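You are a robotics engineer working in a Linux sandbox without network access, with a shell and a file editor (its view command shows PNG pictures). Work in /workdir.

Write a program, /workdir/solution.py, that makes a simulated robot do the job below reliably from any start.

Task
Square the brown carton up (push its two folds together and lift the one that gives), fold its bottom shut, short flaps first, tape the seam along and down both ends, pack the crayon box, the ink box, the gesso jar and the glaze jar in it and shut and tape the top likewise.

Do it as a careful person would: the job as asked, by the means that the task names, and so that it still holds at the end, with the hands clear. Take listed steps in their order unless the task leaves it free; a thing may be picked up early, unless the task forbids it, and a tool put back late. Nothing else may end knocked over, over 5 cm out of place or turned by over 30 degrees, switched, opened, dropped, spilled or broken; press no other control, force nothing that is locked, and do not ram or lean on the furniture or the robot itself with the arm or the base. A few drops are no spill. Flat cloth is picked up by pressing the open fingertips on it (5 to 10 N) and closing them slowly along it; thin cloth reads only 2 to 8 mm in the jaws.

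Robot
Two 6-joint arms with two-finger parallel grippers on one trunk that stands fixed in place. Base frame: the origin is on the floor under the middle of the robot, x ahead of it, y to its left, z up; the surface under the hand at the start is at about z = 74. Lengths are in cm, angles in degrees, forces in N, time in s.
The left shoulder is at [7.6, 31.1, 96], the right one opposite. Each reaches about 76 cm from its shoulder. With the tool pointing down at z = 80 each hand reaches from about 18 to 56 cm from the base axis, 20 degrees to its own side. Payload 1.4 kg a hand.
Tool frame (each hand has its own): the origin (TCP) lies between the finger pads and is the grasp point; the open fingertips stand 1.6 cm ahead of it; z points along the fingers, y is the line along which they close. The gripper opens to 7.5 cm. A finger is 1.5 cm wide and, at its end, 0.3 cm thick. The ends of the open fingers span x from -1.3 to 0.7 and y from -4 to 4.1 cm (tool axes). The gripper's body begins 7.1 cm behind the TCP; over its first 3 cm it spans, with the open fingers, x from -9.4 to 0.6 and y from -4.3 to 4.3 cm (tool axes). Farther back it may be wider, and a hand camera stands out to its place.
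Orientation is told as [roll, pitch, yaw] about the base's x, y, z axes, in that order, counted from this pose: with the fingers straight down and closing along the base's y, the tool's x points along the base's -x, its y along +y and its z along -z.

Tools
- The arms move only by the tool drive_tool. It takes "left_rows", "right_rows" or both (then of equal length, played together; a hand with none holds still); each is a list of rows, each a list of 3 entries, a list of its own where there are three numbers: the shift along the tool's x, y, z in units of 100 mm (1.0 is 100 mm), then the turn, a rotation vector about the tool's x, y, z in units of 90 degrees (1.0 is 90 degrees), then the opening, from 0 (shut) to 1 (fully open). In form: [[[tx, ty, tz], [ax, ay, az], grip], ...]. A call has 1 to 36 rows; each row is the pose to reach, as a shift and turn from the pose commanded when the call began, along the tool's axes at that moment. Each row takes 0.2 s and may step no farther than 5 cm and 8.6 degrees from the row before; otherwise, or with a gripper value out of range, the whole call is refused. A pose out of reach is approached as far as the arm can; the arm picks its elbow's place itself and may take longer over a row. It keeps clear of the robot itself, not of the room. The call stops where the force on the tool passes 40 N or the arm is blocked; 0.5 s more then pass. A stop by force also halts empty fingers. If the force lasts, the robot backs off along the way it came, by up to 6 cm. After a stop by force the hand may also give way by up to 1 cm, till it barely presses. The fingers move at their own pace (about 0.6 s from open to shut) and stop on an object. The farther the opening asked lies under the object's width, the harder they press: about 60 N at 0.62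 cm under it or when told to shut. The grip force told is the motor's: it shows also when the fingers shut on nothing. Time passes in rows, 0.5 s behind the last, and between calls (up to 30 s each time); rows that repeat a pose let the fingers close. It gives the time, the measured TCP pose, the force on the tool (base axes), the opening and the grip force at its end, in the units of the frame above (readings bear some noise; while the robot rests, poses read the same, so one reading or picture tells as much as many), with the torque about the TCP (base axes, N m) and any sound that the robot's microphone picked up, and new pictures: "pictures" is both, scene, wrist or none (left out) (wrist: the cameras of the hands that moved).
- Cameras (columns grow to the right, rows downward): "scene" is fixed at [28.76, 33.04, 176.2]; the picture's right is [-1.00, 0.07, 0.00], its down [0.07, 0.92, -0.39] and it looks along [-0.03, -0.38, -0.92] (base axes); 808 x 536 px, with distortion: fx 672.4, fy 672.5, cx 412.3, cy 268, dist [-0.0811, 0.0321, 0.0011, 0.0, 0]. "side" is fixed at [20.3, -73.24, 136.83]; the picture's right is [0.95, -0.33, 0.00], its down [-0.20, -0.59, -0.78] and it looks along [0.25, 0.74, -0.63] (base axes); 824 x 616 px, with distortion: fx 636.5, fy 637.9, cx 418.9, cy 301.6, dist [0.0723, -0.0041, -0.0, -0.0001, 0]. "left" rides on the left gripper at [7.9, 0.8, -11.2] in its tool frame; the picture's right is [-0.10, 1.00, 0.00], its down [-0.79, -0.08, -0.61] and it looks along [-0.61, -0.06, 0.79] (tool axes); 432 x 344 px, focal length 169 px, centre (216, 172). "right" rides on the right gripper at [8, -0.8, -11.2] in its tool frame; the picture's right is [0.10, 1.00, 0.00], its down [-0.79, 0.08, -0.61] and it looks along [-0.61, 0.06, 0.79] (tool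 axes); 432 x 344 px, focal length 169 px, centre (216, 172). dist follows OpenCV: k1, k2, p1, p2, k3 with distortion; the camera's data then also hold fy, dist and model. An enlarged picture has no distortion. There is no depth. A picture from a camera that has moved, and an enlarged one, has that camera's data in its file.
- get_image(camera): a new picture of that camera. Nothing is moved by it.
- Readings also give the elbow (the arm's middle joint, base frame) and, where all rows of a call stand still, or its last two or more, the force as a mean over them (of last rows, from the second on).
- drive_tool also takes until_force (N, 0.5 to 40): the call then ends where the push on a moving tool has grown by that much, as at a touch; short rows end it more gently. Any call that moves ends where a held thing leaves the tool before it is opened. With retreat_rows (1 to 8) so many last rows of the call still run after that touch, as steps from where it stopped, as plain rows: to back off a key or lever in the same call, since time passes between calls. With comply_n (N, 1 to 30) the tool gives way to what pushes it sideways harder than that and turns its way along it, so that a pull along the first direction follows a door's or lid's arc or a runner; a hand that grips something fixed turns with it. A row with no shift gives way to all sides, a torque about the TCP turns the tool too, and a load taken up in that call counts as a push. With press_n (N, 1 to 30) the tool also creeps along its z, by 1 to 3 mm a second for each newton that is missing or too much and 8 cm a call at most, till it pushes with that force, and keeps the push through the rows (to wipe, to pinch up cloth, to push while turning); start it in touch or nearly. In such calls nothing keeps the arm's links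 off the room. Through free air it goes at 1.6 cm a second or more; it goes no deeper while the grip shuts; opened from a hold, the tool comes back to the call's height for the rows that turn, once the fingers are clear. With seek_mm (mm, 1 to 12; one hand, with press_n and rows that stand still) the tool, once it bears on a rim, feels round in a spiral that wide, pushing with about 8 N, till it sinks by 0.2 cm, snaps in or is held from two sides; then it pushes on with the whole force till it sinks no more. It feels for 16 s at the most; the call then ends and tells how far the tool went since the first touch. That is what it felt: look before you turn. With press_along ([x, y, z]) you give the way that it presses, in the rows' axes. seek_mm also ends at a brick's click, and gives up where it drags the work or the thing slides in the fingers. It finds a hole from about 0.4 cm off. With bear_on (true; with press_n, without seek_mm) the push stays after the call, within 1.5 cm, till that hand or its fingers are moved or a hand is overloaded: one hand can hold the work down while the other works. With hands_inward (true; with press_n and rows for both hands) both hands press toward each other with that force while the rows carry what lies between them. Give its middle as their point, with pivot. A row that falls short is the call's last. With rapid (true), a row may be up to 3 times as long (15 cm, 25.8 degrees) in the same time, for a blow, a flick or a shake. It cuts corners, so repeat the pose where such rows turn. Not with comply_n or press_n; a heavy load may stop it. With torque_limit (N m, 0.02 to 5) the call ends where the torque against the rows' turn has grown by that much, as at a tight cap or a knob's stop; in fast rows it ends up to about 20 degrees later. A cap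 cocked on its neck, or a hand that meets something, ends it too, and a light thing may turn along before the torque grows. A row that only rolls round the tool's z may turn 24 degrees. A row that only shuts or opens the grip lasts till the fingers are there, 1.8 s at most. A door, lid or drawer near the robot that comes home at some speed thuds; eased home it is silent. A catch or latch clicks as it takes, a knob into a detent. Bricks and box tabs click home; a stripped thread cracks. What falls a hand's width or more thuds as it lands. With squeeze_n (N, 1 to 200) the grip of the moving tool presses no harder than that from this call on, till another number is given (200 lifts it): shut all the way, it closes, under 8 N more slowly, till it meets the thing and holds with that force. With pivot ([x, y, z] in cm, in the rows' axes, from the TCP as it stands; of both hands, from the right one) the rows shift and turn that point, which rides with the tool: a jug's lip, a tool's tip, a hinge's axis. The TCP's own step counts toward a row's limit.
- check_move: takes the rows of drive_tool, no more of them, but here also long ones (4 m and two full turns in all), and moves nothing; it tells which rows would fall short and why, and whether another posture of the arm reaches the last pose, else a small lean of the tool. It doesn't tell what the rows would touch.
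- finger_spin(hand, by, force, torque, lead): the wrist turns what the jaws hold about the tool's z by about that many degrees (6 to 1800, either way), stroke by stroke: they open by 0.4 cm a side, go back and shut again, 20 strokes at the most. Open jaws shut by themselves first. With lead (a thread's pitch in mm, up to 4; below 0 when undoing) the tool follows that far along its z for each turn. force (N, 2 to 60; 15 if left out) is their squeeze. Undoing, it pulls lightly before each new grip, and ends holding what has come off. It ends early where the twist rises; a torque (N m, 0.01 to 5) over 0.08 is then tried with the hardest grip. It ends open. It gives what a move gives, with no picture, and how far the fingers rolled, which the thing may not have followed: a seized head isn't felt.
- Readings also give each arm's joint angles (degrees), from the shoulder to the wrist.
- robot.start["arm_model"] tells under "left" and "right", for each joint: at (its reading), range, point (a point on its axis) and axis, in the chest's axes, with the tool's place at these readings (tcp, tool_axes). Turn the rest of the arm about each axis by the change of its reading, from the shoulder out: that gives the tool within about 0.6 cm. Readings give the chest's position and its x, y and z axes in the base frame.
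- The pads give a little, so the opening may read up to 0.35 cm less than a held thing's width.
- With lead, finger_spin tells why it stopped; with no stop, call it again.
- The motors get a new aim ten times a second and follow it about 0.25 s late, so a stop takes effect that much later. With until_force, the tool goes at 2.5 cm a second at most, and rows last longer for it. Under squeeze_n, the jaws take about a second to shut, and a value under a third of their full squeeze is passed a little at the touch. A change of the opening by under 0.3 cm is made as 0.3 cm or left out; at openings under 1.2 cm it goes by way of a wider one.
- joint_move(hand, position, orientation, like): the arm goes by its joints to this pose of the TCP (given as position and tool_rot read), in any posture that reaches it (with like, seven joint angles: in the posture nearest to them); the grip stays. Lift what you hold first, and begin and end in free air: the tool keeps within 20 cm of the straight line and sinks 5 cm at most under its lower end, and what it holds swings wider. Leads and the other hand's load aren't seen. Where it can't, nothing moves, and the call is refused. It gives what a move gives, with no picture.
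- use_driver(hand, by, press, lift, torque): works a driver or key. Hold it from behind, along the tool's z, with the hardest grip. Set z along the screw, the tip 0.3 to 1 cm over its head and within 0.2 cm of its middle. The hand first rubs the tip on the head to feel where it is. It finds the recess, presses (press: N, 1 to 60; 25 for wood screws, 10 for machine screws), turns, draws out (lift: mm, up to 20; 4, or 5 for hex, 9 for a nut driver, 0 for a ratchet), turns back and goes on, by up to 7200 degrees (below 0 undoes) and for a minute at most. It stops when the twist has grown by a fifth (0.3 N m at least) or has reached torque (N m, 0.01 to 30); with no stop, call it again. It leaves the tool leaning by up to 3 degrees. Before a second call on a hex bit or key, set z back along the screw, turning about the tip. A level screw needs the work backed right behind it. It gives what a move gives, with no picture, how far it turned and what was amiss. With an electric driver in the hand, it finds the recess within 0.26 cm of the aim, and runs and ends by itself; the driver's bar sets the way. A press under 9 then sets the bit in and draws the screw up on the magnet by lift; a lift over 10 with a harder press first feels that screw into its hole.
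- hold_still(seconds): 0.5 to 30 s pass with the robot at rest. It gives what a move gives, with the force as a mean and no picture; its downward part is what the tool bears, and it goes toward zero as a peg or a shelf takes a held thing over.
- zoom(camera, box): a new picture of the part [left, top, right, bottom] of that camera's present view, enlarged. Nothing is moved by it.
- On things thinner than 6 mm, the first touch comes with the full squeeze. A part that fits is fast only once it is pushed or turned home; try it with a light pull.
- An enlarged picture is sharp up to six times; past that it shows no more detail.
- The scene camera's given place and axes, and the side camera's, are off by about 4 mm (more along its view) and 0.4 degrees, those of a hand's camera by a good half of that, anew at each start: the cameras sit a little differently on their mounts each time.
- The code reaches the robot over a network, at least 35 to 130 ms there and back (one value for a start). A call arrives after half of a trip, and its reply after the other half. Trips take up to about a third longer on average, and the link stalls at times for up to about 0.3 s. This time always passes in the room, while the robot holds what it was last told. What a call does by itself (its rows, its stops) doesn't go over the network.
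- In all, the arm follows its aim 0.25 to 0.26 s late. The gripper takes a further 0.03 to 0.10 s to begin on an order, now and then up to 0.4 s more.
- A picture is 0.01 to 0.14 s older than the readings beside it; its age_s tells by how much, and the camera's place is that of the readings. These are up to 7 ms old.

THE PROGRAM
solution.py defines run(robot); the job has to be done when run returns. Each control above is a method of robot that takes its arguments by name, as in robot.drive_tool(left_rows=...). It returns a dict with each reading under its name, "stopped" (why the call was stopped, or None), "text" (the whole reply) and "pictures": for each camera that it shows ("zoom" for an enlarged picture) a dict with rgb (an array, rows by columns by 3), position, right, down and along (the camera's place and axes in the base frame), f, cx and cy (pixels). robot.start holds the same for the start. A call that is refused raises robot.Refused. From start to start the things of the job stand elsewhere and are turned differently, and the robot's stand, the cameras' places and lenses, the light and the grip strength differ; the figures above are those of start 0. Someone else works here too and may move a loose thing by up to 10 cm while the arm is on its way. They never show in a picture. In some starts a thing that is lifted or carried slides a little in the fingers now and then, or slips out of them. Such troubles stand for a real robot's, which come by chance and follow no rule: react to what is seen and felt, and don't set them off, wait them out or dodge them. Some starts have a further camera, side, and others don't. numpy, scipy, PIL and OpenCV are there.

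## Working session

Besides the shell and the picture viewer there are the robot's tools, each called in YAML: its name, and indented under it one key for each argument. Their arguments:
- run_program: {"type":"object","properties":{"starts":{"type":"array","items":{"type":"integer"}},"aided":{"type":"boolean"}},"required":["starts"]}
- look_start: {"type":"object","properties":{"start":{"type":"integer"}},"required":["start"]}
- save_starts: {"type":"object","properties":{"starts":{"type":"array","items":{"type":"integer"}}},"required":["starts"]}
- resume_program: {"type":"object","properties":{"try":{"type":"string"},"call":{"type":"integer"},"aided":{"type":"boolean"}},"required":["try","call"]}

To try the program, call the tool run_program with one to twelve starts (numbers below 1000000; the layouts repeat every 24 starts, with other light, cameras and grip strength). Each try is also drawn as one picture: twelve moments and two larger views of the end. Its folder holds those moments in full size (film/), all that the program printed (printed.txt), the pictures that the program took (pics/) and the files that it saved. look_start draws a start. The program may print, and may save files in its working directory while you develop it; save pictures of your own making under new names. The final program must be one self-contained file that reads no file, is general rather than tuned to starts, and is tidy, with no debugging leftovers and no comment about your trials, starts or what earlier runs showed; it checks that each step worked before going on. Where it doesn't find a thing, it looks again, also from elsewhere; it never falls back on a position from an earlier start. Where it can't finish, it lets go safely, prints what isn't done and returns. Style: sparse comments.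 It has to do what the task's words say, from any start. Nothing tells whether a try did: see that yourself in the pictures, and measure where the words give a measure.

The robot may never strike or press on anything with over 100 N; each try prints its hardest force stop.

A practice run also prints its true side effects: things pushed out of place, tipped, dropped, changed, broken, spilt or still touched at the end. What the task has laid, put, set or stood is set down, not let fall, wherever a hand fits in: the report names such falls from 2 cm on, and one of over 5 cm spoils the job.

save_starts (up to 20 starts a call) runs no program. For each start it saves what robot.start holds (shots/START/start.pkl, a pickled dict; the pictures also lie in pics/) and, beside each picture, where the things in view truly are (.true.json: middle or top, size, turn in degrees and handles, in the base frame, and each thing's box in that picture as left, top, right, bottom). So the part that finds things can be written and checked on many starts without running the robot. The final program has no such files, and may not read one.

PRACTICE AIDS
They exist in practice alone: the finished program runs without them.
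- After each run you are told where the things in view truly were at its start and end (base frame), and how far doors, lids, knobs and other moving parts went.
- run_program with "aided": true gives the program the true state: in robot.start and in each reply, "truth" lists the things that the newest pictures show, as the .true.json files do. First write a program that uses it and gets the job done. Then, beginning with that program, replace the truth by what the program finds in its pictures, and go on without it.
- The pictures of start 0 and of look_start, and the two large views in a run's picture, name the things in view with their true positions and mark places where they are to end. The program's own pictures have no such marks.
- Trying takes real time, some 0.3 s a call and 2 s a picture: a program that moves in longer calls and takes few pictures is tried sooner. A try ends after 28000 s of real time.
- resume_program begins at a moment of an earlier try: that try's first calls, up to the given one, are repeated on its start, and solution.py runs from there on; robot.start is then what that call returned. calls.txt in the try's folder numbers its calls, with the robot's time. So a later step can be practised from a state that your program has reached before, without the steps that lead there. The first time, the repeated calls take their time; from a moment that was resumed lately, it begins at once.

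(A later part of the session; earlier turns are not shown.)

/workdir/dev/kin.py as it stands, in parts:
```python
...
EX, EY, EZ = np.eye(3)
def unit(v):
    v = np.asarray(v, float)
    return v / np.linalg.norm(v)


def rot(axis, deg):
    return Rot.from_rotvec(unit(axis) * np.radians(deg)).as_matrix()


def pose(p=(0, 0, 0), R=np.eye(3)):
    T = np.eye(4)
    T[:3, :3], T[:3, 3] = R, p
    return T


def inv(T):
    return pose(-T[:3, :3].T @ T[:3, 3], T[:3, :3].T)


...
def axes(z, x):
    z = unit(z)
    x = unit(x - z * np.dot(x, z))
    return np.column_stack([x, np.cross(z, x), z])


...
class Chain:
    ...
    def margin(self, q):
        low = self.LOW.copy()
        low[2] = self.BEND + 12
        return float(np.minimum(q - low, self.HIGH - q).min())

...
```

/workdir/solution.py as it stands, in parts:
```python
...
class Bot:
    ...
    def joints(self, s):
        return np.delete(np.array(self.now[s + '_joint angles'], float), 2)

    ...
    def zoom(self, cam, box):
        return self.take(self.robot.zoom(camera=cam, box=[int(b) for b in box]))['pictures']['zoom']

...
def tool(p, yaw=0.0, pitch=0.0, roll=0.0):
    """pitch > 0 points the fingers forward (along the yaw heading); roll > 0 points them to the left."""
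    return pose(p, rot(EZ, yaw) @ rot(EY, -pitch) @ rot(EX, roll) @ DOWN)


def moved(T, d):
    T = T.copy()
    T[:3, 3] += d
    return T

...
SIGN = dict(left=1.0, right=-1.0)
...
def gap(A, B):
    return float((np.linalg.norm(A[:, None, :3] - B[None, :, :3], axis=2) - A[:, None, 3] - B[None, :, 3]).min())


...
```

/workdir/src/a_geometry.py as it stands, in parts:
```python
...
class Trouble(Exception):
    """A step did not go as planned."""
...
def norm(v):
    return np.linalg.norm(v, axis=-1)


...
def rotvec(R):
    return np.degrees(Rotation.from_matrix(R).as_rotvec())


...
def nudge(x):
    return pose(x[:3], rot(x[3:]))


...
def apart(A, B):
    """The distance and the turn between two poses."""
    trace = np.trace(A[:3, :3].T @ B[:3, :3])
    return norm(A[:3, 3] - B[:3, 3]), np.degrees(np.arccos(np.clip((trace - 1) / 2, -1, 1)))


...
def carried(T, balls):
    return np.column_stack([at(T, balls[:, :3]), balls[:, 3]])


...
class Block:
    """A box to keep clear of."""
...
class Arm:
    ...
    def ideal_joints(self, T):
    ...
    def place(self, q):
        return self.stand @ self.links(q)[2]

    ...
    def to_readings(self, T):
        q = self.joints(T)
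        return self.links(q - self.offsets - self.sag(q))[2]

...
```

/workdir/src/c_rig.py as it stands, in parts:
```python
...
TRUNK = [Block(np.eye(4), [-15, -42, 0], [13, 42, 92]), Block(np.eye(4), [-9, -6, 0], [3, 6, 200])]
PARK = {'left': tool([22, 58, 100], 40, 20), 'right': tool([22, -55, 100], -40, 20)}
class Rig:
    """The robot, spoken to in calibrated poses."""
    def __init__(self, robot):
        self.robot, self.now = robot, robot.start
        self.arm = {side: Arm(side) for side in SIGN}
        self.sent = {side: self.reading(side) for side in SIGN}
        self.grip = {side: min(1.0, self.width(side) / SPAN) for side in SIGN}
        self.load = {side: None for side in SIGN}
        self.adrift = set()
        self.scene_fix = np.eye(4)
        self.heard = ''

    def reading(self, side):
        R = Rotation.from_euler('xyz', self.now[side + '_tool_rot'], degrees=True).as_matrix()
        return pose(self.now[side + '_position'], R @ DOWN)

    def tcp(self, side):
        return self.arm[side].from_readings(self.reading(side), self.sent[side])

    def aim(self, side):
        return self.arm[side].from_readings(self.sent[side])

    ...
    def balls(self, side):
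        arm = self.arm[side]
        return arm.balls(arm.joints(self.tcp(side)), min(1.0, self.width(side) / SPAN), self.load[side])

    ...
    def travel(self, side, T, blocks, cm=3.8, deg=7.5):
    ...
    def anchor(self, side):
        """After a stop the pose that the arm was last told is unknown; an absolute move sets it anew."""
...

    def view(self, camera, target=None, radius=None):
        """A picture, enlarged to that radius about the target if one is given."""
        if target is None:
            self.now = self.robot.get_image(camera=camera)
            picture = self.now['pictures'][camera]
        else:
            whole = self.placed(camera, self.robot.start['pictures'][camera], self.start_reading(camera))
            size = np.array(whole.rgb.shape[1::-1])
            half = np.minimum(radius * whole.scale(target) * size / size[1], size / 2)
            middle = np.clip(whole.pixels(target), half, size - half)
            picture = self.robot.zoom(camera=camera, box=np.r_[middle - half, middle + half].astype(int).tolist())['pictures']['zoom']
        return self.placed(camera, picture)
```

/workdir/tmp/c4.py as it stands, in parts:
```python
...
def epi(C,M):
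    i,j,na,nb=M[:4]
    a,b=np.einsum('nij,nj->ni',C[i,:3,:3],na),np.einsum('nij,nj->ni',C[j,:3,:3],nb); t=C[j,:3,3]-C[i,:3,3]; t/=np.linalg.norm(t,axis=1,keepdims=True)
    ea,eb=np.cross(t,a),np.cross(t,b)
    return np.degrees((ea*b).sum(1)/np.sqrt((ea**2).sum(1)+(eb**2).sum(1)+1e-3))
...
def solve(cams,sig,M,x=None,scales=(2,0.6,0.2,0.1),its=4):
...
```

```bash
cd /workdir && python3 - <<'EOF'
s=open('src/c_rig.py').read()
s=s[:s.index("    def view(self")]
s+='''    def camera_pose(self, camera):
        if camera == 'scene':
            return self.lens[camera].T @ self.scene_error
        return self.tcp(camera) @ self.mount[camera] @ self.arm[camera].mount

    def view(self, camera, target=None, radius=None):
        """A new picture; with a target, enlarged to that radius round it."""
        T = self.camera_pose(camera)
        if target is None:
            picture = self.robot.get_image(camera=camera)['pictures'][camera]
        else:
            whole = self.lens[camera].at(T)
            half = np.clip(radius * whole.scale(target) / whole.size[1], 0.08, 0.5) * whole.size
            middle = np.clip(whole.pixels(target), half, whole.size - half)
            box = np.r_[middle - half, middle + half].astype(int).tolist()
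            picture = self.robot.zoom(camera=camera, box=box)['pictures']['zoom']
        return View(picture, T, np.vstack([self.balls(side) for side in SIGN]))


'''
s=s.replace('''        self.scene_fix = np.eye(4)
''','''        self.lens = {camera: View(robot.start['pictures'][camera]) for camera in ('scene', *SIGN)}
        self.mount = {side: inv(self.sent[side]) @ self.lens[side].T for side in SIGN}
        self.scene_error = np.eye(4)
''')
open('src/c_rig.py','w').write(s)
EOF
cat > src/b_view.py <<'EOF'
# ---------------------------------------------------------------- pictures

class View:
    """A picture with its camera, and the balls that stand for the robot in it."""

    def __init__(self, picture, T=None, robot=np.zeros((0, 4))):
        self.picture, self.robot = picture, robot
        self.rgb = np.ascontiguousarray(picture['rgb'], np.uint8)
        self.size = np.array(self.rgb.shape[1::-1])
        self.T = pose(picture['position'], axes(picture['along'], np.array(picture['right']))) if T is None else T
        self.eye = self.T[:3, 3]
        self.K = np.array([[picture['f'], 0, picture['cx'] - 0.5], [0, picture.get('fy', picture['f']), picture['cy'] - 0.5], [0, 0, 1]])
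        self.dist = np.array(picture.get('dist', np.zeros(5)), float)
        self.cache = {}

    def at(self, T):
        return View(self.picture, T, self.robot)

    def scale(self, p):
        return self.K[0, 0] / norm(p - self.eye)

    def pixels(self, P):
        Q = (np.asarray(P) - self.eye) @ self.T[:3, :3]
        depth = np.maximum(Q[..., 2], 1e-3)
        x, y = Q[..., 0] / depth, Q[..., 1] / depth
        if self.dist.any():
            k1, k2, p1, p2, k3 = self.dist
            r2 = np.minimum(x * x + y * y, 1.5)
            gain = 1 + r2 * (k1 + r2 * (k2 + r2 * k3))
            x, y = x * gain + 2 * p1 * x * y + p2 * (r2 + 2 * x * x), y * gain + p1 * (r2 + 2 * y * y) + 2 * p2 * x * y
        return np.stack([x * self.K[0, 0] + self.K[0, 2], y * self.K[1, 1] + self.K[1, 2]], -1)

    def rays(self, uv):
        """Directions in the camera's own axes."""
        flat = cv2.undistortPoints(np.asarray(uv, float).reshape(-1, 1, 2), self.K, self.dist).reshape(-1, 2)
        return unit(np.column_stack([flat, np.ones(len(flat))]))

    def unhidden(self):
        """1 where the robot does not cover the picture."""
        if 'unhidden' not in self.cache:
            width, height = self.size // 4
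            rays = self.rays(np.mgrid[:height, :width][::-1].reshape(2, -1).T * 4 + 1.5) @ self.T[:3, :3].T
            to = self.robot[:, :3] - self.eye
            far = norm(to) > self.robot[:, 3] + 2.5
            limit = np.sqrt(1 - ((self.robot[far, 3] + 0.3) / norm(to[far])) ** 2)
            free = (rays @ unit(to[far]).T < limit).all(1).reshape(height, width)
            self.cache['unhidden'] = cv2.resize(free.astype(np.float32), tuple(self.size))
        return self.cache['unhidden']


EOF
cat > src/d_calibrate.py <<'EOF'
# ---------------------------------------------------------------- calibration

# Varied postures from which the hand cameras see the table.
POSTURES = {
    'left': [(30, 11, 105, 45, 108, 15), (36, 4, 101, 42, 96, -29), (5, -9, 109, 66, 56, -72), (15, 14, 88, 45, 58, -93),
             (17, 17, 113, 34, 64, -88), (-7, -7, 147, 24, 37, -106), (73, 22, 83, 48, 117, -78), (69, 8, 86, 67, 101, -106),
             (18, 24, 76, 59, 52, 42), (1, 24, 68, 62, 57, 66), (45, 30, 94, 30, 77, 73)],
    'right': [(8, 18, 113, 59, 118, 16), (-34, 4, 136, 6, 65, 33), (-18, 12, 125, -4, 83, 11), (-47, -17, 114, 72, 44, -13),
              (0, -25, 137, 23, 86, 55), (15, 7, 78, 70, 112, 106), (37, 51, 51, 69, 124, 93), (7, 13, 123, -5, 95, 104),
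              (30, 44, 54, 65, 84, -36), (35, 38, 82, 45, 83, -80), (-12, 0, 96, 56, 49, -81)]}
# Expected errors: joint offsets, camera mount and stand of each arm, then the scene camera.
ARM_SPREAD = [1.5, 1.5, 1.5, 3, 3, 4] + [0.15] * 6 + [0.6, 0.6, 0.3, 0.3, 0.3, 0.01]
SPREAD = np.array(ARM_SPREAD * 2 + [0.3, 0.3, 0.5, 0.25, 0.25, 0.25])
OWN_FINGERS = np.array([(0.5, 0.41), (0.61, 0.62), (0.72, 0.7), (0.72, 0.84), (0.65, 1), (0.35, 1), (0.29, 0.84), (0.29, 0.68), (0.39, 0.62)])


def features(view, on_hand):
    mask = np.full(view.rgb.shape[:2], 255, np.uint8)
    if on_hand:
        cv2.fillPoly(mask, [(OWN_FINGERS * view.size).astype(np.int32)], 0)
    keys, marks = cv2.SIFT_create(contrastThreshold=0.02).detectAndCompute(cv2.cvtColor(view.rgb, cv2.COLOR_RGB2GRAY), mask)
    if len(keys) < 2:
        return np.zeros((2, 3)), np.zeros((2, 128)), np.zeros(2)
    sizes = np.degrees([key.size / view.K[0, 0] for key in keys])
    return view.rays(np.array([key.pt for key in keys]) - 0.25), np.sqrt(marks / marks.sum(1, keepdims=True)), sizes


def matches(shots):
    """For each feature seen twice: both pictures, both rays and the noise to expect."""
    found, pairs = [features(view, camera in SIGN) for camera, view in shots], []
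    for i, j in product(range(len(shots)), repeat=2):
        if j < i and norm(shots[i][1].eye - shots[j][1].eye) > 4:
            (rays_i, marks_i, sizes_i), (rays_j, marks_j, sizes_j) = found[i], found[j]
            likeness = marks_i @ marks_j.T
            best = likeness.argmax(1)
            second, first = np.sqrt(np.maximum(2 - 2 * np.partition(likeness, -2)[:, -2:], 0)).T
            good = np.flatnonzero((first < 0.75 * second) & (likeness.argmax(0)[best] == np.arange(len(best))))
            if len(good) >= 6:
                pairs.append((np.full(len(good), i), np.full(len(good), j), rays_i[good], rays_j[best[good]],
                              0.06 + 0.02 * np.maximum(sizes_i[good], sizes_j[best[good]])))
    if not pairs:
        raise Trouble('the cameras have nothing in common to calibrate by')
    return [np.concatenate(column) for column in zip(*pairs)]


def miss(A, B, rays_a, rays_b):
    """By what angle each pair of rays fails to meet."""
    a, b = np.einsum('nij,nj->ni', A[:, :3, :3], rays_a), np.einsum('nij,nj->ni', B[:, :3, :3], rays_b)
    across = unit(B[:, :3, 3] - A[:, :3, 3])
    na, nb = np.cross(across, a), np.cross(across, b)
    return np.degrees((na * b).sum(1) / np.sqrt(norm(na) ** 2 + norm(nb) ** 2 + 1e-3))


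def adjust(cameras, pairs):
    """The errors under which most rays meet, and how many do. `cameras` gives the pictures' poses for given errors."""
    x, step = np.zeros(len(SPREAD)), 1e-3
    C = cameras(x)
    near = abs(miss(C[pairs[0]], C[pairs[1]], pairs[2], pairs[3])) < 9
    i, j, rays_i, rays_j, noise = (column[near] for column in pairs)
    nudges, rows = [nudge(d * step) for d in np.eye(6)], np.arange(len(i))
    for scale in np.repeat([2, 0.6, 0.2, 0.1], 4):
        C = cameras(x)
        error = miss(C[i], C[j], rays_i, rays_j)
        by_camera = np.zeros((len(i), len(C), 6))
        for k, N in enumerate(nudges):
            by_camera[rows, i, k] = miss((C @ N)[i], C[j], rays_i, rays_j) - error
            by_camera[rows, j, k] = miss(C[i], (C @ N)[j], rays_i, rays_j) - error
        changes = [np.linalg.inv(C) @ cameras(x + d * step) for d in np.eye(len(x))]
        by_error = np.array([np.column_stack([D[:, :3, 3], rotvec(D[:, :3, :3])]).ravel() for D in changes])
        J = by_camera.reshape(len(i), -1) @ by_error.T / step ** 2
        spread = np.maximum(noise, scale)
        weight = 0.3 / (spread * (1 + (error / spread) ** 2)) ** 2
        x = x - np.linalg.solve(J.T @ (J * weight[:, None]) + np.diag(SPREAD ** -2), J.T @ (weight * error) + x / SPREAD ** 2)
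    C = cameras(x)
    return x, int((abs(miss(C[i], C[j], rays_i, rays_j)) < 2 * noise).sum())


def calibrate(rig, blocks):
    """Finds the errors of arms and cameras from features seen in several pictures. Returns the corrected views."""
    shots, readings = [], []
    rig.grip = dict.fromkeys(SIGN, 0.0)
    for side in SIGN:
        rig.travel(side, PARK[side], blocks)
    for side in SIGN:
        for T in [rig.arm[side].place(np.array(q, float)) for q in POSTURES[side]]:
            rig.travel(side, T, blocks)
            shots.append((side, rig.view(side)))
            readings.append(rig.reading(side))
        rig.travel(side, PARK[side], blocks)
    shots += [('scene', rig.view('scene')), ('scene', rig.view('scene', np.array([52, -12, 76]), 36))]
    seen = [(side, rig.arm[side].ideal_joints(T)) for (side, _), T in zip(shots, readings)]
    seen = [(side, q + rig.arm[side].sag(q)) for side, q in seen]

    def cameras(x):
        for side, part in zip(SIGN, (x[:18], x[18:36])):
            rig.arm[side].calibrate(part)
        rig.scene_error = nudge(x[36:])
        hands = [rig.arm[side].place(q + rig.arm[side].offsets) @ rig.mount[side] @ rig.arm[side].mount for side, q in seen]
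        return np.array(hands + [rig.camera_pose('scene')] * 2)

    x, agreeing = adjust(cameras, matches(shots))
    if agreeing < 300:
        raise Trouble('arms and cameras could not be calibrated')
    return [View(view.picture, T, carried(T @ inv(view.T), view.robot) if camera in SIGN else view.robot)
            for (camera, view), T in zip(shots, cameras(x))]


EOF
cat > dev/tail.py <<'EOF'


# ================= development harness =================
import pickle, base64, zlib, time as _time, traceback
np.set_printoptions(suppress=True, precision=2, linewidth=200)


class Recorder:
    def __init__(self, robot, base):
        self.robot, self.count, self.Refused, self.start = robot, base, robot.Refused, robot.start
        self.truth, self.log, self.views, self.marks = {}, [], [], {}
        self.take(robot.start, 'start', {})

    def take(self, r, name, kw):
        for t in r.get('truth', []):
            self.truth[t['name'].replace('brown carton ', '')] = dict(t, call=self.count)
        self.log.append(dict({k: v for k, v in r.items() if k not in ('pictures',)}, call=self.count, name=name))

    def __getattr__(self, name):
        def call(**kw):
            r = getattr(self.robot, name)(**kw)
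            self.count += 1
            self.take(r, name, kw)
            if r.get('stopped'):
                print(f'#{self.count} STOP', r['stopped'][:110])
            if 'thud' in str(r.get('heard', '')):
                print(f'#{self.count} thud')
            return r
        return call


def keep(view, tag):
    pic = {k: v for k, v in view.picture.items() if k != 'rgb'}
    REC.views.append(dict(pic=pic, png=cv2.imencode('.png', view.rgb)[1].tobytes(), T=view.T, robot=view.robot, tag=tag, call=REC.count, truth=dict(REC.truth)))


def say(*a):
    print(f'#{REC.count}', *[('%.2f' % x if isinstance(x, float) else x) for x in a])


def finish():
    pickle.dump(dict(log=REC.log, views=REC.views, marks=REC.marks), open('log.pkl', 'wb'))
EOF
cat > dev/x1.py <<'EOF'
def run(robot):
    global REC
    REC = Recorder(robot, 0)
    try:
        rig = Rig(REC)
        blocks = [Block(np.eye(4), [15, -100, 0], [150, 100, 80]), Block(pose([54, 0, 74], rot(EY, 36)), [0, -60, 0], [20, 25, 40])]
        t0 = _time.process_time()
        views = calibrate(rig, blocks)
        for v in views: keep(v, 'cal')
        say(REC.log[-3].get('time'), _time.process_time() - t0, *[np.r_[a.offsets, at(a.stand, a.base) - a.base] for a in rig.arm.values()], rig.scene_error[:3, 3])
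        T = tool([35, -25, 95], 10, 20)
        rig.travel('right', T, blocks); say(apart(rig.tcp('right'), T))
        rig.sent['right'] = moved(rig.sent['right'], [0.5, 0, 0.5]); rig.anchor('right'); say(apart(rig.tcp('right'), rig.aim('right')), rig.now['text'][:200].replace('\n', '|'))
        rig.travel('right', PARK['right'], blocks); say(apart(rig.tcp('right'), PARK['right']))
    finally:
        finish()
EOF
cat src/*.py dev/tail.py dev/x1.py > solution.py && python3 - <<'EOF'
import time
exec(open('/workdir/solution.py').read())
a=Arm('left')
q=np.array([30,11,105,45,108,15.])
print(a.joints(a.place(q)), a.sag(q))
exec(open('/workdir/dev/kin.py').read().split('class Chain')[0].split('def unit')[0])
t0=time.time()
for i in range(200): a.to_readings(a.place(q))
print((time.time()-t0)/200)
t0=time.time()
for i in range(200): a.balls(q)
print((time.time()-t0)/200)
blocks = [Block(np.eye(4), [15, -100, 0], [150, 100, 80]), Block(pose([54, 0, 74], rot(EY, 36)), [0, -60, 0], [20, 25, 40])]
for s in SIGN:
    a=Arm(s)
    for q in POSTURES[s]:
        B=a.balls(np.array(q,float)); print(s,q,[round(b.gap(B),1) for b in blocks],[round(b.gap(B[:-5]),1) for b in TRUNK], a.margin(np.array(q)))
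EOF
```

```text
[ 30.  11. 105.  45. 108.  15.] [-0.    0.26  0.2   0.1  -0.11  0.02]
0.0003316986560821533
0.00015025854110717774
left (30, 11, 105, 45, 108, 15) [np.float64(11.3), np.float64(22.0)] [np.float64(13.1), np.float64(18.2)] 43.0
left (36, 4, 101, 42, 96, -29) [np.float64(12.8), np.float64(25.2)] [np.float64(20.3), np.float64(17.1)] 46.0
left (5, -9, 109, 66, 56, -72) [np.float64(12.7), np.float64(31.5)] [np.float64(19.2), np.float64(20.0)] 22.0
left (15, 14, 88, 45, 58, -93) [np.float64(12.7), np.float64(18.8)] [np.float64(25.4), np.float64(20.3)] 25.0
left (17, 17, 113, 34, 64, -88) [np.float64(5.2), np.float64(15.7)] [np.float64(21.7), np.float64(20.3)] 30.0
left (-7, -7, 147, 24, 37, -106) [np.float64(6.4), np.float64(23.7)] [np.float64(11.3), np.float64(19.7)] 12.0
left (73, 22, 83, 48, 117, -78) [np.float64(13.3), np.float64(33.8)] [np.float64(11.7), np.float64(5.7)] 40.0
left (69, 8, 86, 67, 101, -106) [np.float64(13.2), np.float64(38.8)] [np.float64(15.2), np.float64(7.2)] 12.0
left (18, 24, 76, 59, 52, 42) [np.float64(12.7), np.float64(21.3)] [np.float64(24.4), np.float64(20.9)] 29.0
left (1, 24, 68, 62, 57, 66) [np.float64(12.7), np.float64(20.1)] [np.float64(24.5), np.float64(24.3)] 26.0
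left (45, 30, 94, 30, 77, 73) [np.float64(7.6), np.float64(20.8)] [np.float64(11.9), np.float64(14.9)] 45.0
right (8, 18, 113, 59, 118, 16) [np.float64(6.4), np.float64(20.5)] [np.float64(10.3), np.float64(21.9)] 29.0
right (-34, 4, 136, 6, 65, 33) [np.float64(6.1), np.float64(18.8)] [np.float64(12.0), np.float64(22.7)] 39.0
right (-18, 12, 125, -4, 83, 11) [np.float64(7.3), np.float64(11.9)] [np.float64(18.6), np.float64(24.0)] 50.0
right (-47, -17, 114, 72, 44, -13) [np.float64(12.9), np.float64(37.9)] [np.float64(15.0), np.float64(15.6)] 16.0
right (0, -25, 137, 23, 86, 55) [np.float64(12.7), np.float64(26.2)] [np.float64(13.6), np.float64(19.8)] 38.0
right (15, 7, 78, 70, 112, 106) [np.float64(12.7), np.float64(25.5)] [np.float64(26.0), np.float64(19.8)] 12.0
right (37, 51, 51, 69, 124, 93) [np.float64(8.6), np.float64(10.6)] [np.float64(19.2), np.float64(19.2)] 19.0
right (7, 13, 123, -5, 95, 104) [np.float64(11.7), np.float64(9.9)] [np.float64(21.4), np.float64(21.3)] 14.0
right (30, 44, 54, 65, 84, -36) [np.float64(11.7), np.float64(14.0)] [np.float64(21.1), np.float64(20.6)] 23.0
right (35, 38, 82, 45, 83, -80) [np.float64(4.3), np.float64(11.6)] [np.float64(21.8), np.float64(18.3)] 38.0
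right (-12, 0, 96, 56, 49, -81) [np.float64(12.7), np.float64(25.1)] [np.float64(26.2), np.float64(20.7)] 32.0
```

run_program:
  starts: [24,25,26,27,28,29,30,31,32,33,34,35]
  aided: true

```text
start 24: the program ran to its end; ended at 89 s after 53 calls; force stops 0; side effects: none; picture: runs/043_start24/film.png
truly, at the start (base frame, cm): brown carton middle [36.8, -9.0, 74.2], turned -101.0 degrees; crayon box middle [38.8, 12.9, 75.2], turned -56.0 degrees; brown carton inside top [32.4, -8.2, 82.3], turned -101.0 degrees; ink box middle [49.2, 12.9, 75.8], turned -81.0 degrees; gesso jar middle [27.9, 9.6, 76.0], turned -103.0 degrees; glaze jar middle [28.5, 17.4, 76.0], turned -85.0 degrees; brown carton front bottom flap middle [27.8, -7.3, 74.2], turned to 0.0 degrees (shut 90.0, open 0.0); brown carton left bottom flap middle [28.7, -4.4, 74.8], turned to 0.0 degrees (shut 90.0, open 0.0); brown carton left wall middle [37.3, -6.0, 74.8], turned to 2.0 degrees (shut 90.0, open 0.0); brown carton back bottom flap middle [24.9, -23.0, 75.1], turned to 0.0 degrees (shut 90.0, open 0.0); brown carton back wall middle [33.8, -24.7, 75.1], turned to 178.0 degrees (shut 90.0, open 0.0); brown carton left top flap middle [45.9, -7.6, 74.8], turned to 0.0 degrees (shut 90.0, open 0.0); brown carton front top flap middle [45.8, -10.7, 74.2], turned to 0.0 degrees (shut 90.0, open 0.0); brown carton back top flap middle [42.8, -26.4, 75.1], turned to 0.0 degrees (shut 90.0, open 0.0); leaflet middle [64.1, -16.5, 87.3], turned -90.0 degrees; red tape gun middle [47.3, -46.8, 76.9], turned -4.0 degrees
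truly, at the end (base frame, cm): brown carton middle [36.8, -9.0, 74.2], turned -101.0 degrees; crayon box middle [38.8, 12.9, 75.2], turned -56.0 degrees; brown carton inside top [32.4, -8.2, 82.3], turned -101.0 degrees; ink box middle [49.2, 12.9, 75.8], turned -81.0 degrees; gesso jar middle [27.9, 9.6, 76.0], turned -103.0 degrees; glaze jar middle [28.5, 17.4, 76.0], turned -85.0 degrees; easel top rail middle [40.0, -59.5, 74.7], turned 0.0 degrees; easel mast middle [40.4, -65.0, 74.6], turned -90.0 degrees; easel upright middle [40.5, -70.0, 74.7], turned -90.0 degrees; ledge peg middle [27.5, -79.0, 75.8], turned -90.0 degrees; easel upright middle [40.5, -75.0, 74.7], turned -90.0 degrees; red tape gun middle [47.3, -46.8, 76.9], turned -4.0 degrees; ledge peg middle [27.5, -83.5, 75.8], turned -90.0 degrees; brown carton right wall middle [33.3, -27.7, 74.5], turned to 2.0 degrees (shut 90.0, open 0.0); brown carton back bottom flap middle [24.9, -23.0, 75.1], turned to 0.0 degrees (shut 90.0, open 0.0); brown carton back wall middle [33.8, -24.7, 75.1], turned to 178.0 degrees (shut 90.0, open 0.0)
truly, parts that move: brown carton front bottom flap turns from 90 (shut) to 0 (open) degrees: 0 at the start, 0 to 0 on the way, 0 at the end; brown carton left bottom flap turns from 90 (shut) to 0 (open) degrees: 0 at the start, 0 to 0 on the way, 0 at the end; brown carton left wall turns from 90 (shut) to 0 (open) degrees: 2 at the start, 2 to 2 on the way, 2 at the end; brown carton back bottom flap turns from 90 (shut) to 0 (open) degrees: 0 at the start, 0 to 0 on the way, 0 at the end; brown carton back wall turns from 90 (shut) to 0 (open) degrees: 178 at the start, 178 to 178 on the way, 178 at the end; brown carton left top flap turns from 90 (shut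) to 0 (open) degrees: 0 at the start, 0 to 0 on the way, 0 at the end; brown carton front top flap turns from 90 (shut) to 0 (open) degrees: 0 at the start, 0 to 0 on the way, 0 at the end; brown carton back top flap turns from 90 (shut) to 0 (open) degrees: 0 at the start, 0 to 0 on the way, 0 at the end
#50 78.80 5.15 [-0.12  0.48  0.16  4.04 -0.55  0.65  1.1   0.05 -0.09] [-0.59  0.79  0.1  -0.06 -2.21 -2.72 -0.54 -0.07  0.16] [-0.    0.15  0.14]
#51 (np.float64(0.20642912895168716), np.float64(0.48223479336804903))
#52 (np.float64(0.10498074999757795), np.float64(0.2923497796600697)) time: 86.6|left_position: [22.11, 58.07, 100.21]|left_tool_rot: [0.2, -20.5, 40.0]|left_contact_force: [-0.5, 0.0, 0.2]|left_torque: [0.04, 0.03, -0.01]|left_grip_width: 0.0|left_grasp_force: 45.6|lef
#53 (np.float64(0.10175991631289252), np.float64(0.383647390769797))

start 25: the program ran to its end; ended at 90 s after 53 calls; force stops 0; side effects: none; picture: runs/043_start25/film.png
truly, at the start (base frame, cm): brown carton middle [42.5, -8.3, 74.2], turned -82.0 degrees; crayon box middle [46.6, 11.0, 75.2], turned -83.0 degrees; brown carton inside top [38.1, -9.0, 82.3], turned -82.0 degrees; ink box middle [57.9, 9.6, 75.8], turned -174.0 degrees; gesso jar middle [37.0, 8.4, 76.0], turned -86.0 degrees; glaze jar middle [38.2, 18.5, 76.0], turned 20.0 degrees; brown carton left bottom flap middle [33.4, -6.6, 74.8], turned to 0.0 degrees (shut 90.0, open 0.0); brown carton front bottom flap middle [33.5, -9.6, 74.2], turned to 0.0 degrees (shut 90.0, open 0.0); brown carton left wall middle [42.1, -5.4, 74.8], turned to 2.0 degrees (shut 90.0, open 0.0); brown carton back bottom flap middle [35.7, -25.4, 75.1], turned to 0.0 degrees (shut 90.0, open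 0.0); brown carton back wall middle [44.8, -24.2, 75.1], turned to 178.0 degrees (shut 90.0, open 0.0); brown carton right bottom flap middle [36.5, -28.4, 74.5], turned to -0.0 degrees (shut 90.0, open 0.0); brown carton left top flap middle [50.7, -4.1, 74.8], turned to 0.0 degrees (shut 90.0, open 0.0); brown carton front top flap middle [51.6, -7.0, 74.2], turned to 0.0 degrees (shut 90.0, open 0.0); brown carton right wall middle [45.2, -27.2, 74.5], turned to 2.0 degrees (shut 90.0, open 0.0); brown carton back top flap middle [53.8, -22.9, 75.1], turned to 0.0 degrees (shut 90.0, open 0.0)
truly, at the end (base frame, cm): crayon box middle [46.6, 11.0, 75.2], turned -83.0 degrees; brown carton inside top [38.1, -9.0, 82.3], turned -82.0 degrees; ink box middle [57.9, 9.6, 75.8], turned -174.0 degrees; gesso jar middle [37.0, 8.4, 76.0], turned -86.0 degrees; glaze jar middle [38.2, 18.5, 76.0], turned 20.0 degrees; ledge peg middle [37.5, -79.0, 75.8], turned -90.0 degrees; easel top rail middle [50.0, -59.5, 74.7], turned 0.0 degrees; easel mast middle [50.4, -65.0, 74.6], turned -90.0 degrees; red tape gun middle [49.7, -47.2, 76.9], turned -4.0 degrees; brown carton right bottom flap middle [36.5, -28.4, 74.5], turned to -0.0 degrees (shut 90.0, open 0.0); easel upright middle [50.5, -70.0, 74.7], turned -90.0 degrees; ledge peg middle [37.5, -83.5, 75.8], turned -90.0 degrees; brown carton back bottom flap middle [35.7, -25.4, 75.1], turned to 0.0 degrees (shut 90.0, open 0.0); easel upright middle [50.5, -75.0, 74.7], turned -90.0 degrees; brown carton right wall middle [45.2, -27.2, 74.5], turned to 2.0 degrees (shut 90.0, open 0.0); brass rail nut middle [37.5, -89.0, 74.7], turned 180.0 degrees
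truly, parts that move: brown carton left bottom flap turns from 90 (shut) to 0 (open) degrees: 0 at the start, 0 to 0 on the way, 0 at the end; brown carton front bottom flap turns from 90 (shut) to 0 (open) degrees: 0 at the start, 0 to 0 on the way, 0 at the end; brown carton left wall turns from 90 (shut) to 0 (open) degrees: 2 at the start, 2 to 2 on the way, 2 at the end; brown carton back bottom flap turns from 90 (shut) to 0 (open) degrees: 0 at the start, 0 to 0 on the way, 0 at the end; brown carton back wall turns from 90 (shut) to 0 (open) degrees: 178 at the start, 178 to 178 on the way, 178 at the end; brown carton right bottom flap turns from 90 (shut) to 0 (open) degrees: -0 at the start, -0 to -0 on the way, -0 at the end; brown carton left top flap turns from 90 (shut) to 0 (open) degrees: 0 at the start, 0 to 0 on the way, 0 at the end; brown carton front top flap turns from 90 (shut) to 0 (open) degrees: 0 at the start, 0 to 0 on the way, 0 at the end
#50 78.50 5.45 [ 0.32  0.02  0.16 -0.37  0.79  5.42 -0.16  0.39 -0.11] [ 0.09  0.87 -0.56 -0.58  0.01  7.17 -0.6  -0.35  0.23] [0.16 0.13 0.23]
#51 (np.float64(0.30322058398139384), np.float64(0.2614768284598506))
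#52 (np.float64(0.05237330473985906), np.float64(0.13735576067543231)) time: 86.8|left_position: [22.03, 58.17, 100.17]|left_tool_rot: [-0.1, -20.7, 40.2]|left_contact_force: [0.2, 0.7, 0.7]|left_torque: [0.0, -0.01, -0.04]|left_grip_width: 0.0|left_grasp_force: 45.9|lef
#53 (np.float64(0.2759685236701484), np.float64(0.5294235073812699))

start 26: the program ran to its end; ended at 92 s after 53 calls; force stops 0; side effects: none; picture: runs/043_start26/film.png
truly, at the start (base frame, cm): crayon box middle [56.3, 12.7, 75.2], turned -86.0 degrees; brown carton inside top [40.6, -12.4, 82.3], turned -80.0 degrees; ink box middle [65.9, 11.0, 75.8], turned -129.0 degrees; gesso jar middle [47.1, 7.7, 76.0], turned -53.0 degrees; glaze jar middle [40.6, 17.0, 76.0], turned 91.0 degrees; brown carton left bottom flap middle [35.8, -10.2, 74.8], turned to 0.0 degrees (shut 90.0, open 0.0); brown carton front bottom flap middle [36.0, -13.2, 74.2], turned to 0.0 degrees (shut 90.0, open 0.0); brown carton left wall middle [44.4, -8.6, 74.8], turned to 2.0 degrees (shut 90.0, open 0.0); brown carton back bottom flap middle [38.9, -29.0, 75.1], turned to 0.0 degrees (shut 90.0, open 0.0); brown carton back wall middle [47.8, -27.3, 75.1], turned to 178.0 degrees (shut 90.0, open 0.0); brown carton right bottom flap middle [39.8, -31.8, 74.5], turned to -0.0 degrees (shut 90.0, open 0.0); brown carton left top flap middle [53.0, -7.0, 74.8], turned to 0.0 degrees (shut 90.0, open 0.0); brown carton right wall middle [48.4, -30.3, 74.5], turned to 2.0 degrees (shut 90.0, open 0.0); brown carton front top flap middle [53.9, -9.9, 74.2], turned to 0.0 degrees (shut 90.0, open 0.0); brown carton back top flap middle [56.8, -25.6, 75.1], turned to 0.0 degrees (shut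 90.0, open 0.0); brown carton right top flap middle [57.0, -28.7, 74.5], turned to -0.0 degrees (shut 90.0, open 0.0)
truly, at the end (base frame, cm): brown carton middle [44.9, -11.6, 74.2], turned -80.0 degrees; crayon box middle [56.3, 12.7, 75.2], turned -86.0 degrees; brown carton inside top [40.6, -12.4, 82.3], turned -80.0 degrees; ink box middle [65.9, 11.0, 75.8], turned -129.0 degrees; gesso jar middle [47.1, 7.7, 76.0], turned -53.0 degrees; glaze jar middle [40.6, 17.0, 76.0], turned 91.0 degrees; brown carton right bottom flap middle [39.8, -31.8, 74.5], turned to -0.0 degrees (shut 90.0, open 0.0); brown carton back bottom flap middle [38.9, -29.0, 75.1], turned to 0.0 degrees (shut 90.0, open 0.0); ledge peg middle [42.5, -79.0, 75.8], turned -90.0 degrees; easel top rail middle [55.0, -59.5, 74.7], turned 0.0 degrees; easel mast middle [55.4, -65.0, 74.6], turned -90.0 degrees; ledge peg middle [42.5, -83.5, 75.8], turned -90.0 degrees; easel upright middle [55.5, -70.0, 74.7], turned -90.0 degrees; brown carton right wall middle [48.4, -30.3, 74.5], turned to 2.0 degrees (shut 90.0, open 0.0); red tape gun middle [56.5, -47.1, 76.9], turned 3.0 degrees
truly, parts that move: brown carton left bottom flap turns from 90 (shut) to 0 (open) degrees: 0 at the start, 0 to 0 on the way, 0 at the end; brown carton front bottom flap turns from 90 (shut) to 0 (open) degrees: 0 at the start, 0 to 0 on the way, 0 at the end; brown carton left wall turns from 90 (shut) to 0 (open) degrees: 2 at the start, 2 to 2 on the way, 2 at the end; brown carton back bottom flap turns from 90 (shut) to 0 (open) degrees: 0 at the start, 0 to 0 on the way, 0 at the end; brown carton back wall turns from 90 (shut) to 0 (open) degrees: 178 at the start, 178 to 178 on the way, 178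 at the end; brown carton right bottom flap turns from 90 (shut) to 0 (open) degrees: -0 at the start, -0 to -0 on the way, -0 at the end; brown carton left top flap turns from 90 (shut) to 0 (open) degrees: 0 at the start, 0 to 0 on the way, 0 at the end; brown carton right wall turns from 90 (shut) to 0 (open) degrees: 2 at the start, 2 to 2 on the way, 2 at the end
#50 80.20 5.63 [-0.63  0.33  0.63  1.33 -1.91 -1.62  0.58 -0.13 -0.07] [ 0.77  0.44  0.14 -2.09  1.28 -4.67 -0.89  0.04  0.11] [-0.07 -0.01  0.13]
#51 (np.float64(0.20245347426531463), np.float64(0.5325587954690764))
#52 (np.float64(0.13092257817320255), np.float64(0.5159955425495394)) time: 88.8|left_position: [21.9, 58.03, 100.15]|left_tool_rot: [0.0, -20.4, 40.1]|left_contact_force: [0.1, -0.4, -0.6]|left_torque: [-0.03, 0.0, -0.03]|left_grip_width: 0.0|left_grasp_force: 40.3|lef
#53 (np.float64(0.1555176420659515), np.float64(0.2970467419737342))

start 27: the program ran to its end; ended at 91 s after 53 calls; force stops 0; side effects: none; picture: runs/043_start27/film.png
truly, at the start (base frame, cm): crayon box middle [48.5, 17.5, 75.2], turned -87.0 degrees; brown carton inside top [44.5, -3.5, 82.3], turned -90.0 degrees; ink box middle [63.5, 19.2, 75.8], turned -75.0 degrees; gesso jar middle [33.9, 15.5, 76.0], turned 64.0 degrees; glaze jar middle [37.8, 24.0, 76.0], turned -117.0 degrees; brown carton front bottom flap middle [39.9, -3.5, 74.2], turned to 0.0 degrees (shut 90.0, open 0.0); brown carton left bottom flap middle [40.3, -0.5, 74.8], turned to 0.0 degrees (shut 90.0, open 0.0); brown carton back bottom flap middle [39.9, -19.5, 75.1], turned to 0.0 degrees (shut 90.0, open 0.0); brown carton right bottom flap middle [40.2, -22.5, 74.5], turned to -0.0 degrees (shut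 90.0, open 0.0); brown carton left wall middle [49.0, -0.5, 74.8], turned to 2.0 degrees (shut 90.0, open 0.0); brown carton back wall middle [49.0, -19.5, 75.1], turned to 178.0 degrees (shut 90.0, open 0.0); brown carton right wall middle [49.0, -22.5, 74.5], turned to 2.0 degrees (shut 90.0, open 0.0); brown carton left top flap middle [57.7, -0.5, 74.8], turned to 0.0 degrees (shut 90.0, open 0.0); brown carton front top flap middle [58.1, -3.5, 74.2], turned to 0.0 degrees (shut 90.0, open 0.0); brown carton back top flap middle [58.1, -19.5, 75.1], turned to 0.0 degrees (shut 90.0, open 0.0); brown carton right top flap middle [57.7, -22.5, 74.5], turned to -0.0 degrees (shut 90.0, open 0.0)
truly, at the end (base frame, cm): crayon box middle [48.5, 17.5, 75.2], turned -87.0 degrees; brown carton inside top [44.5, -3.5, 82.3], turned -90.0 degrees; ink box middle [63.5, 19.2, 75.8], turned -75.0 degrees; gesso jar middle [33.9, 15.5, 76.0], turned 64.0 degrees; glaze jar middle [37.8, 24.0, 76.0], turned -117.0 degrees; ledge peg middle [37.5, -74.0, 75.8], turned -90.0 degrees; easel top rail middle [50.0, -54.5, 74.7], turned 0.0 degrees; ledge peg middle [37.5, -78.5, 75.8], turned -90.0 degrees; easel mast middle [50.4, -60.0, 74.6], turned -90.0 degrees; easel upright middle [50.5, -65.0, 74.7], turned -90.0 degrees; easel upright middle [50.5, -70.0, 74.7], turned -90.0 degrees; brass rail nut middle [37.5, -84.0, 74.7], turned 180.0 degrees; red tape gun middle [51.3, -41.0, 76.9], turned 0.0 degrees; brown carton right bottom flap middle [40.2, -22.5, 74.5], turned to -0.0 degrees (shut 90.0, open 0.0)
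truly, parts that move: brown carton front bottom flap turns from 90 (shut) to 0 (open) degrees: 0 at the start, 0 to 0 on the way, 0 at the end; brown carton left bottom flap turns from 90 (shut) to 0 (open) degrees: 0 at the start, 0 to 0 on the way, 0 at the end; brown carton back bottom flap turns from 90 (shut) to 0 (open) degrees: 0 at the start, 0 to 0 on the way, 0 at the end; brown carton right bottom flap turns from 90 (shut) to 0 (open) degrees: -0 at the start, -0 to -0 on the way, -0 at the end; brown carton left wall turns from 90 (shut) to 0 (open) degrees: 2 at the start, 2 to 2 on the way, 2 at the end; brown carton back wall turns from 90 (shut) to 0 (open) degrees: 178 at the start, 178 to 178 on the way, 178 at the end; brown carton right wall turns from 90 (shut) to 0 (open) degrees: 2 at the start, 2 to 2 on the way, 2 at the end; brown carton left top flap turns from 90 (shut) to 0 (open) degrees: 0 at the start, 0 to 0 on the way, 0 at the end
#50 79.60 5.53 [ 0.79  0.37  0.03 -0.54  1.13 -2.13 -0.34  0.08  0.15] [ 0.29 -0.1   0.23  2.36  1.79  0.41  0.41  0.24 -0.01] [-0.06  0.09  0.36]
#51 (np.float64(0.5734298586758659), np.float64(0.620379808874018))
#52 (np.float64(0.07231375092599227), np.float64(0.5439405683330131)) time: 88.1|left_position: [21.88, 58.32, 100.16]|left_tool_rot: [0.0, -20.6, 40.2]|left_contact_force: [-0.8, -0.1, -0.2]|left_torque: [0.01, -0.01, 0.04]|left_grip_width: 0.0|left_grasp_force: 40.3|l
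#53 (np.float64(0.2180686421054483), np.float64(0.3684536992772055))

start 28: the program ran to its end; ended at 88 s after 53 calls; force stops 0; side effects: none; picture: runs/043_start28/film.png
truly, at the start (base frame, cm): brown carton middle [51.3, -4.3, 74.2], turned -87.0 degrees; crayon box middle [54.2, 19.1, 75.2], turned -78.0 degrees; brown carton inside top [46.9, -4.6, 82.3], turned -87.0 degrees; ink box middle [70.0, 18.2, 75.8], turned -54.0 degrees; gesso jar middle [43.4, 14.7, 76.0], turned 145.0 degrees; glaze jar middle [42.1, 23.8, 76.0], turned -56.0 degrees; brown carton front bottom flap middle [42.2, -4.8, 74.2], turned to 0.0 degrees (shut 90.0, open 0.0); brown carton left bottom flap middle [42.4, -1.8, 74.8], turned to 0.0 degrees (shut 90.0, open 0.0); brown carton back bottom flap middle [43.1, -20.8, 75.1], turned to 0.0 degrees (shut 90.0, open 0.0); brown carton left wall middle [51.2, -1.3, 74.8], turned to 2.0 degrees (shut 90.0, open 0.0); brown carton back wall middle [52.2, -20.3, 75.1], turned to 178.0 degrees (shut 90.0, open 0.0); brown carton left top flap middle [59.9, -0.8, 74.8], turned to 0.0 degrees (shut 90.0, open 0.0); brown carton front top flap middle [60.5, -3.8, 74.2], turned to 0.0 degrees (shut 90.0, open 0.0); brown carton back top flap middle [61.3, -19.8, 75.1], turned to 0.0 degrees (shut 90.0, open 0.0)
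truly, at the end (base frame, cm): brown carton middle [51.3, -4.3, 74.2], turned -87.0 degrees; crayon box middle [54.2, 19.1, 75.2], turned -78.0 degrees; brown carton inside top [46.9, -4.6, 82.3], turned -87.0 degrees; ink box middle [70.0, 18.2, 75.8], turned -54.0 degrees; gesso jar middle [43.4, 14.7, 76.0], turned 145.0 degrees; glaze jar middle [42.1, 23.8, 76.0], turned -56.0 degrees; ledge peg middle [42.5, -74.0, 75.8], turned -90.0 degrees; ledge peg middle [42.5, -78.5, 75.8], turned -90.0 degrees; easel top rail middle [55.0, -54.5, 74.7], turned 0.0 degrees; easel mast middle [55.4, -60.0, 74.6], turned -90.0 degrees; easel upright middle [55.5, -65.0, 74.7], turned -90.0 degrees; brass rail nut middle [42.5, -84.0, 74.7], turned 180.0 degrees; easel upright middle [55.5, -70.0, 74.7], turned -90.0 degrees
truly, parts that move: brown carton front bottom flap turns from 90 (shut) to 0 (open) degrees: 0 at the start, 0 to 0 on the way, 0 at the end; brown carton left bottom flap turns from 90 (shut) to 0 (open) degrees: 0 at the start, 0 to 0 on the way, 0 at the end; brown carton back bottom flap turns from 90 (shut) to 0 (open) degrees: 0 at the start, 0 to 0 on the way, 0 at the end; brown carton left wall turns from 90 (shut) to 0 (open) degrees: 2 at the start, 2 to 2 on the way, 2 at the end; brown carton back wall turns from 90 (shut) to 0 (open) degrees: 178 at the start, 178 to 178 on the way, 178 at the end; brown carton left top flap turns from 90 (shut) to 0 (open) degrees: 0 at the start, 0 to 0 on the way, 0 at the end; brown carton front top flap turns from 90 (shut) to 0 (open) degrees: 0 at the start, 0 to 0 on the way, 0 at the end; brown carton back top flap turns from 90 (shut) to 0 (open) degrees: 0 at the start, 0 to 0 on the way, 0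 at the end
#50 78.20 5.20 [ 0.    0.29  0.03 -3.68 -1.38  0.73 -1.18  0.34  0.22] [-0.84  0.61  0.2   3.43 -1.32  3.44  1.27 -0.26 -0.08] [-0.03  0.03  0.37]
#51 (np.float64(0.19389501655334496), np.float64(0.192348939667958))
#52 (np.float64(0.10756333892299856), np.float64(0.25691792023559573)) time: 85.6|left_position: [21.86, 58.0, 100.09]|left_tool_rot: [0.0, -20.6, 40.1]|left_contact_force: [0.5, 0.0, -0.5]|left_torque: [0.01, -0.02, 0.03]|left_grip_width: 0.0|left_grasp_force: 38.7|left
#53 (np.float64(0.20023711617923245), np.float64(0.10898853020578761))

start 29: the program ran to its end; ended at 91 s after 53 calls; force stops 0; side effects: none; picture: runs/043_start29/film.png
truly, at the start (base frame, cm): brown carton middle [44.8, -12.9, 74.2], turned -94.0 degrees; crayon box middle [39.3, 12.2, 75.2], turned -84.0 degrees; brown carton inside top [40.4, -12.6, 82.3], turned -94.0 degrees; ink box middle [53.3, 8.0, 75.8], turned -96.0 degrees; gesso jar middle [31.4, 13.4, 76.0], turned -171.0 degrees; glaze jar middle [49.9, 17.7, 76.0], turned 16.0 degrees; brown carton left bottom flap middle [36.4, -9.2, 74.8], turned to 0.0 degrees (shut 90.0, open 0.0); brown carton front bottom flap middle [35.7, -12.2, 74.2], turned to 0.0 degrees (shut 90.0, open 0.0); brown carton left wall middle [45.1, -9.9, 74.8], turned to 2.0 degrees (shut 90.0, open 0.0); brown carton back bottom flap middle [34.5, -28.1, 75.1], turned to 0.0 degrees (shut 90.0, open 0.0); brown carton right bottom flap middle [34.6, -31.2, 74.5], turned to -0.0 degrees (shut 90.0, open 0.0); brown carton back wall middle [43.6, -28.9, 75.1], turned to 178.0 degrees (shut 90.0, open 0.0); brown carton left top flap middle [53.8, -10.6, 74.8], turned to 0.0 degrees (shut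 90.0, open 0.0); brown carton right wall middle [43.4, -31.9, 74.5], turned to 2.0 degrees (shut 90.0, open 0.0); brown carton front top flap middle [53.9, -13.6, 74.2], turned to 0.0 degrees (shut 90.0, open 0.0); brown carton back top flap middle [52.7, -29.6, 75.1], turned to 0.0 degrees (shut 90.0, open 0.0)
truly, at the end (base frame, cm): brown carton middle [44.8, -12.9, 74.2], turned -94.0 degrees; crayon box middle [39.3, 12.2, 75.2], turned -84.0 degrees; brown carton inside top [40.4, -12.6, 82.3], turned -94.0 degrees; ink box middle [53.3, 8.0, 75.8], turned -96.0 degrees; gesso jar middle [31.4, 13.4, 76.0], turned -171.0 degrees; glaze jar middle [49.9, 17.7, 76.0], turned 16.0 degrees; easel top rail middle [45.0, -59.5, 74.7], turned 0.0 degrees; red tape gun middle [45.5, -49.2, 76.9], turned -1.0 degrees; easel mast middle [45.4, -65.0, 74.6], turned -90.0 degrees; ledge peg middle [32.5, -79.0, 75.8], turned -90.0 degrees; easel upright middle [45.5, -70.0, 74.7], turned -90.0 degrees; brown carton right bottom flap middle [34.6, -31.2, 74.5], turned to -0.0 degrees (shut 90.0, open 0.0); brown carton back bottom flap middle [34.5, -28.1, 75.1], turned to 0.0 degrees (shut 90.0, open 0.0); easel upright middle [45.5, -75.0, 74.7], turned -90.0 degrees; ledge peg middle [32.5, -83.5, 75.8], turned -90.0 degrees; brown carton right wall middle [43.4, -31.9, 74.5], turned to 2.0 degrees (shut 90.0, open 0.0)
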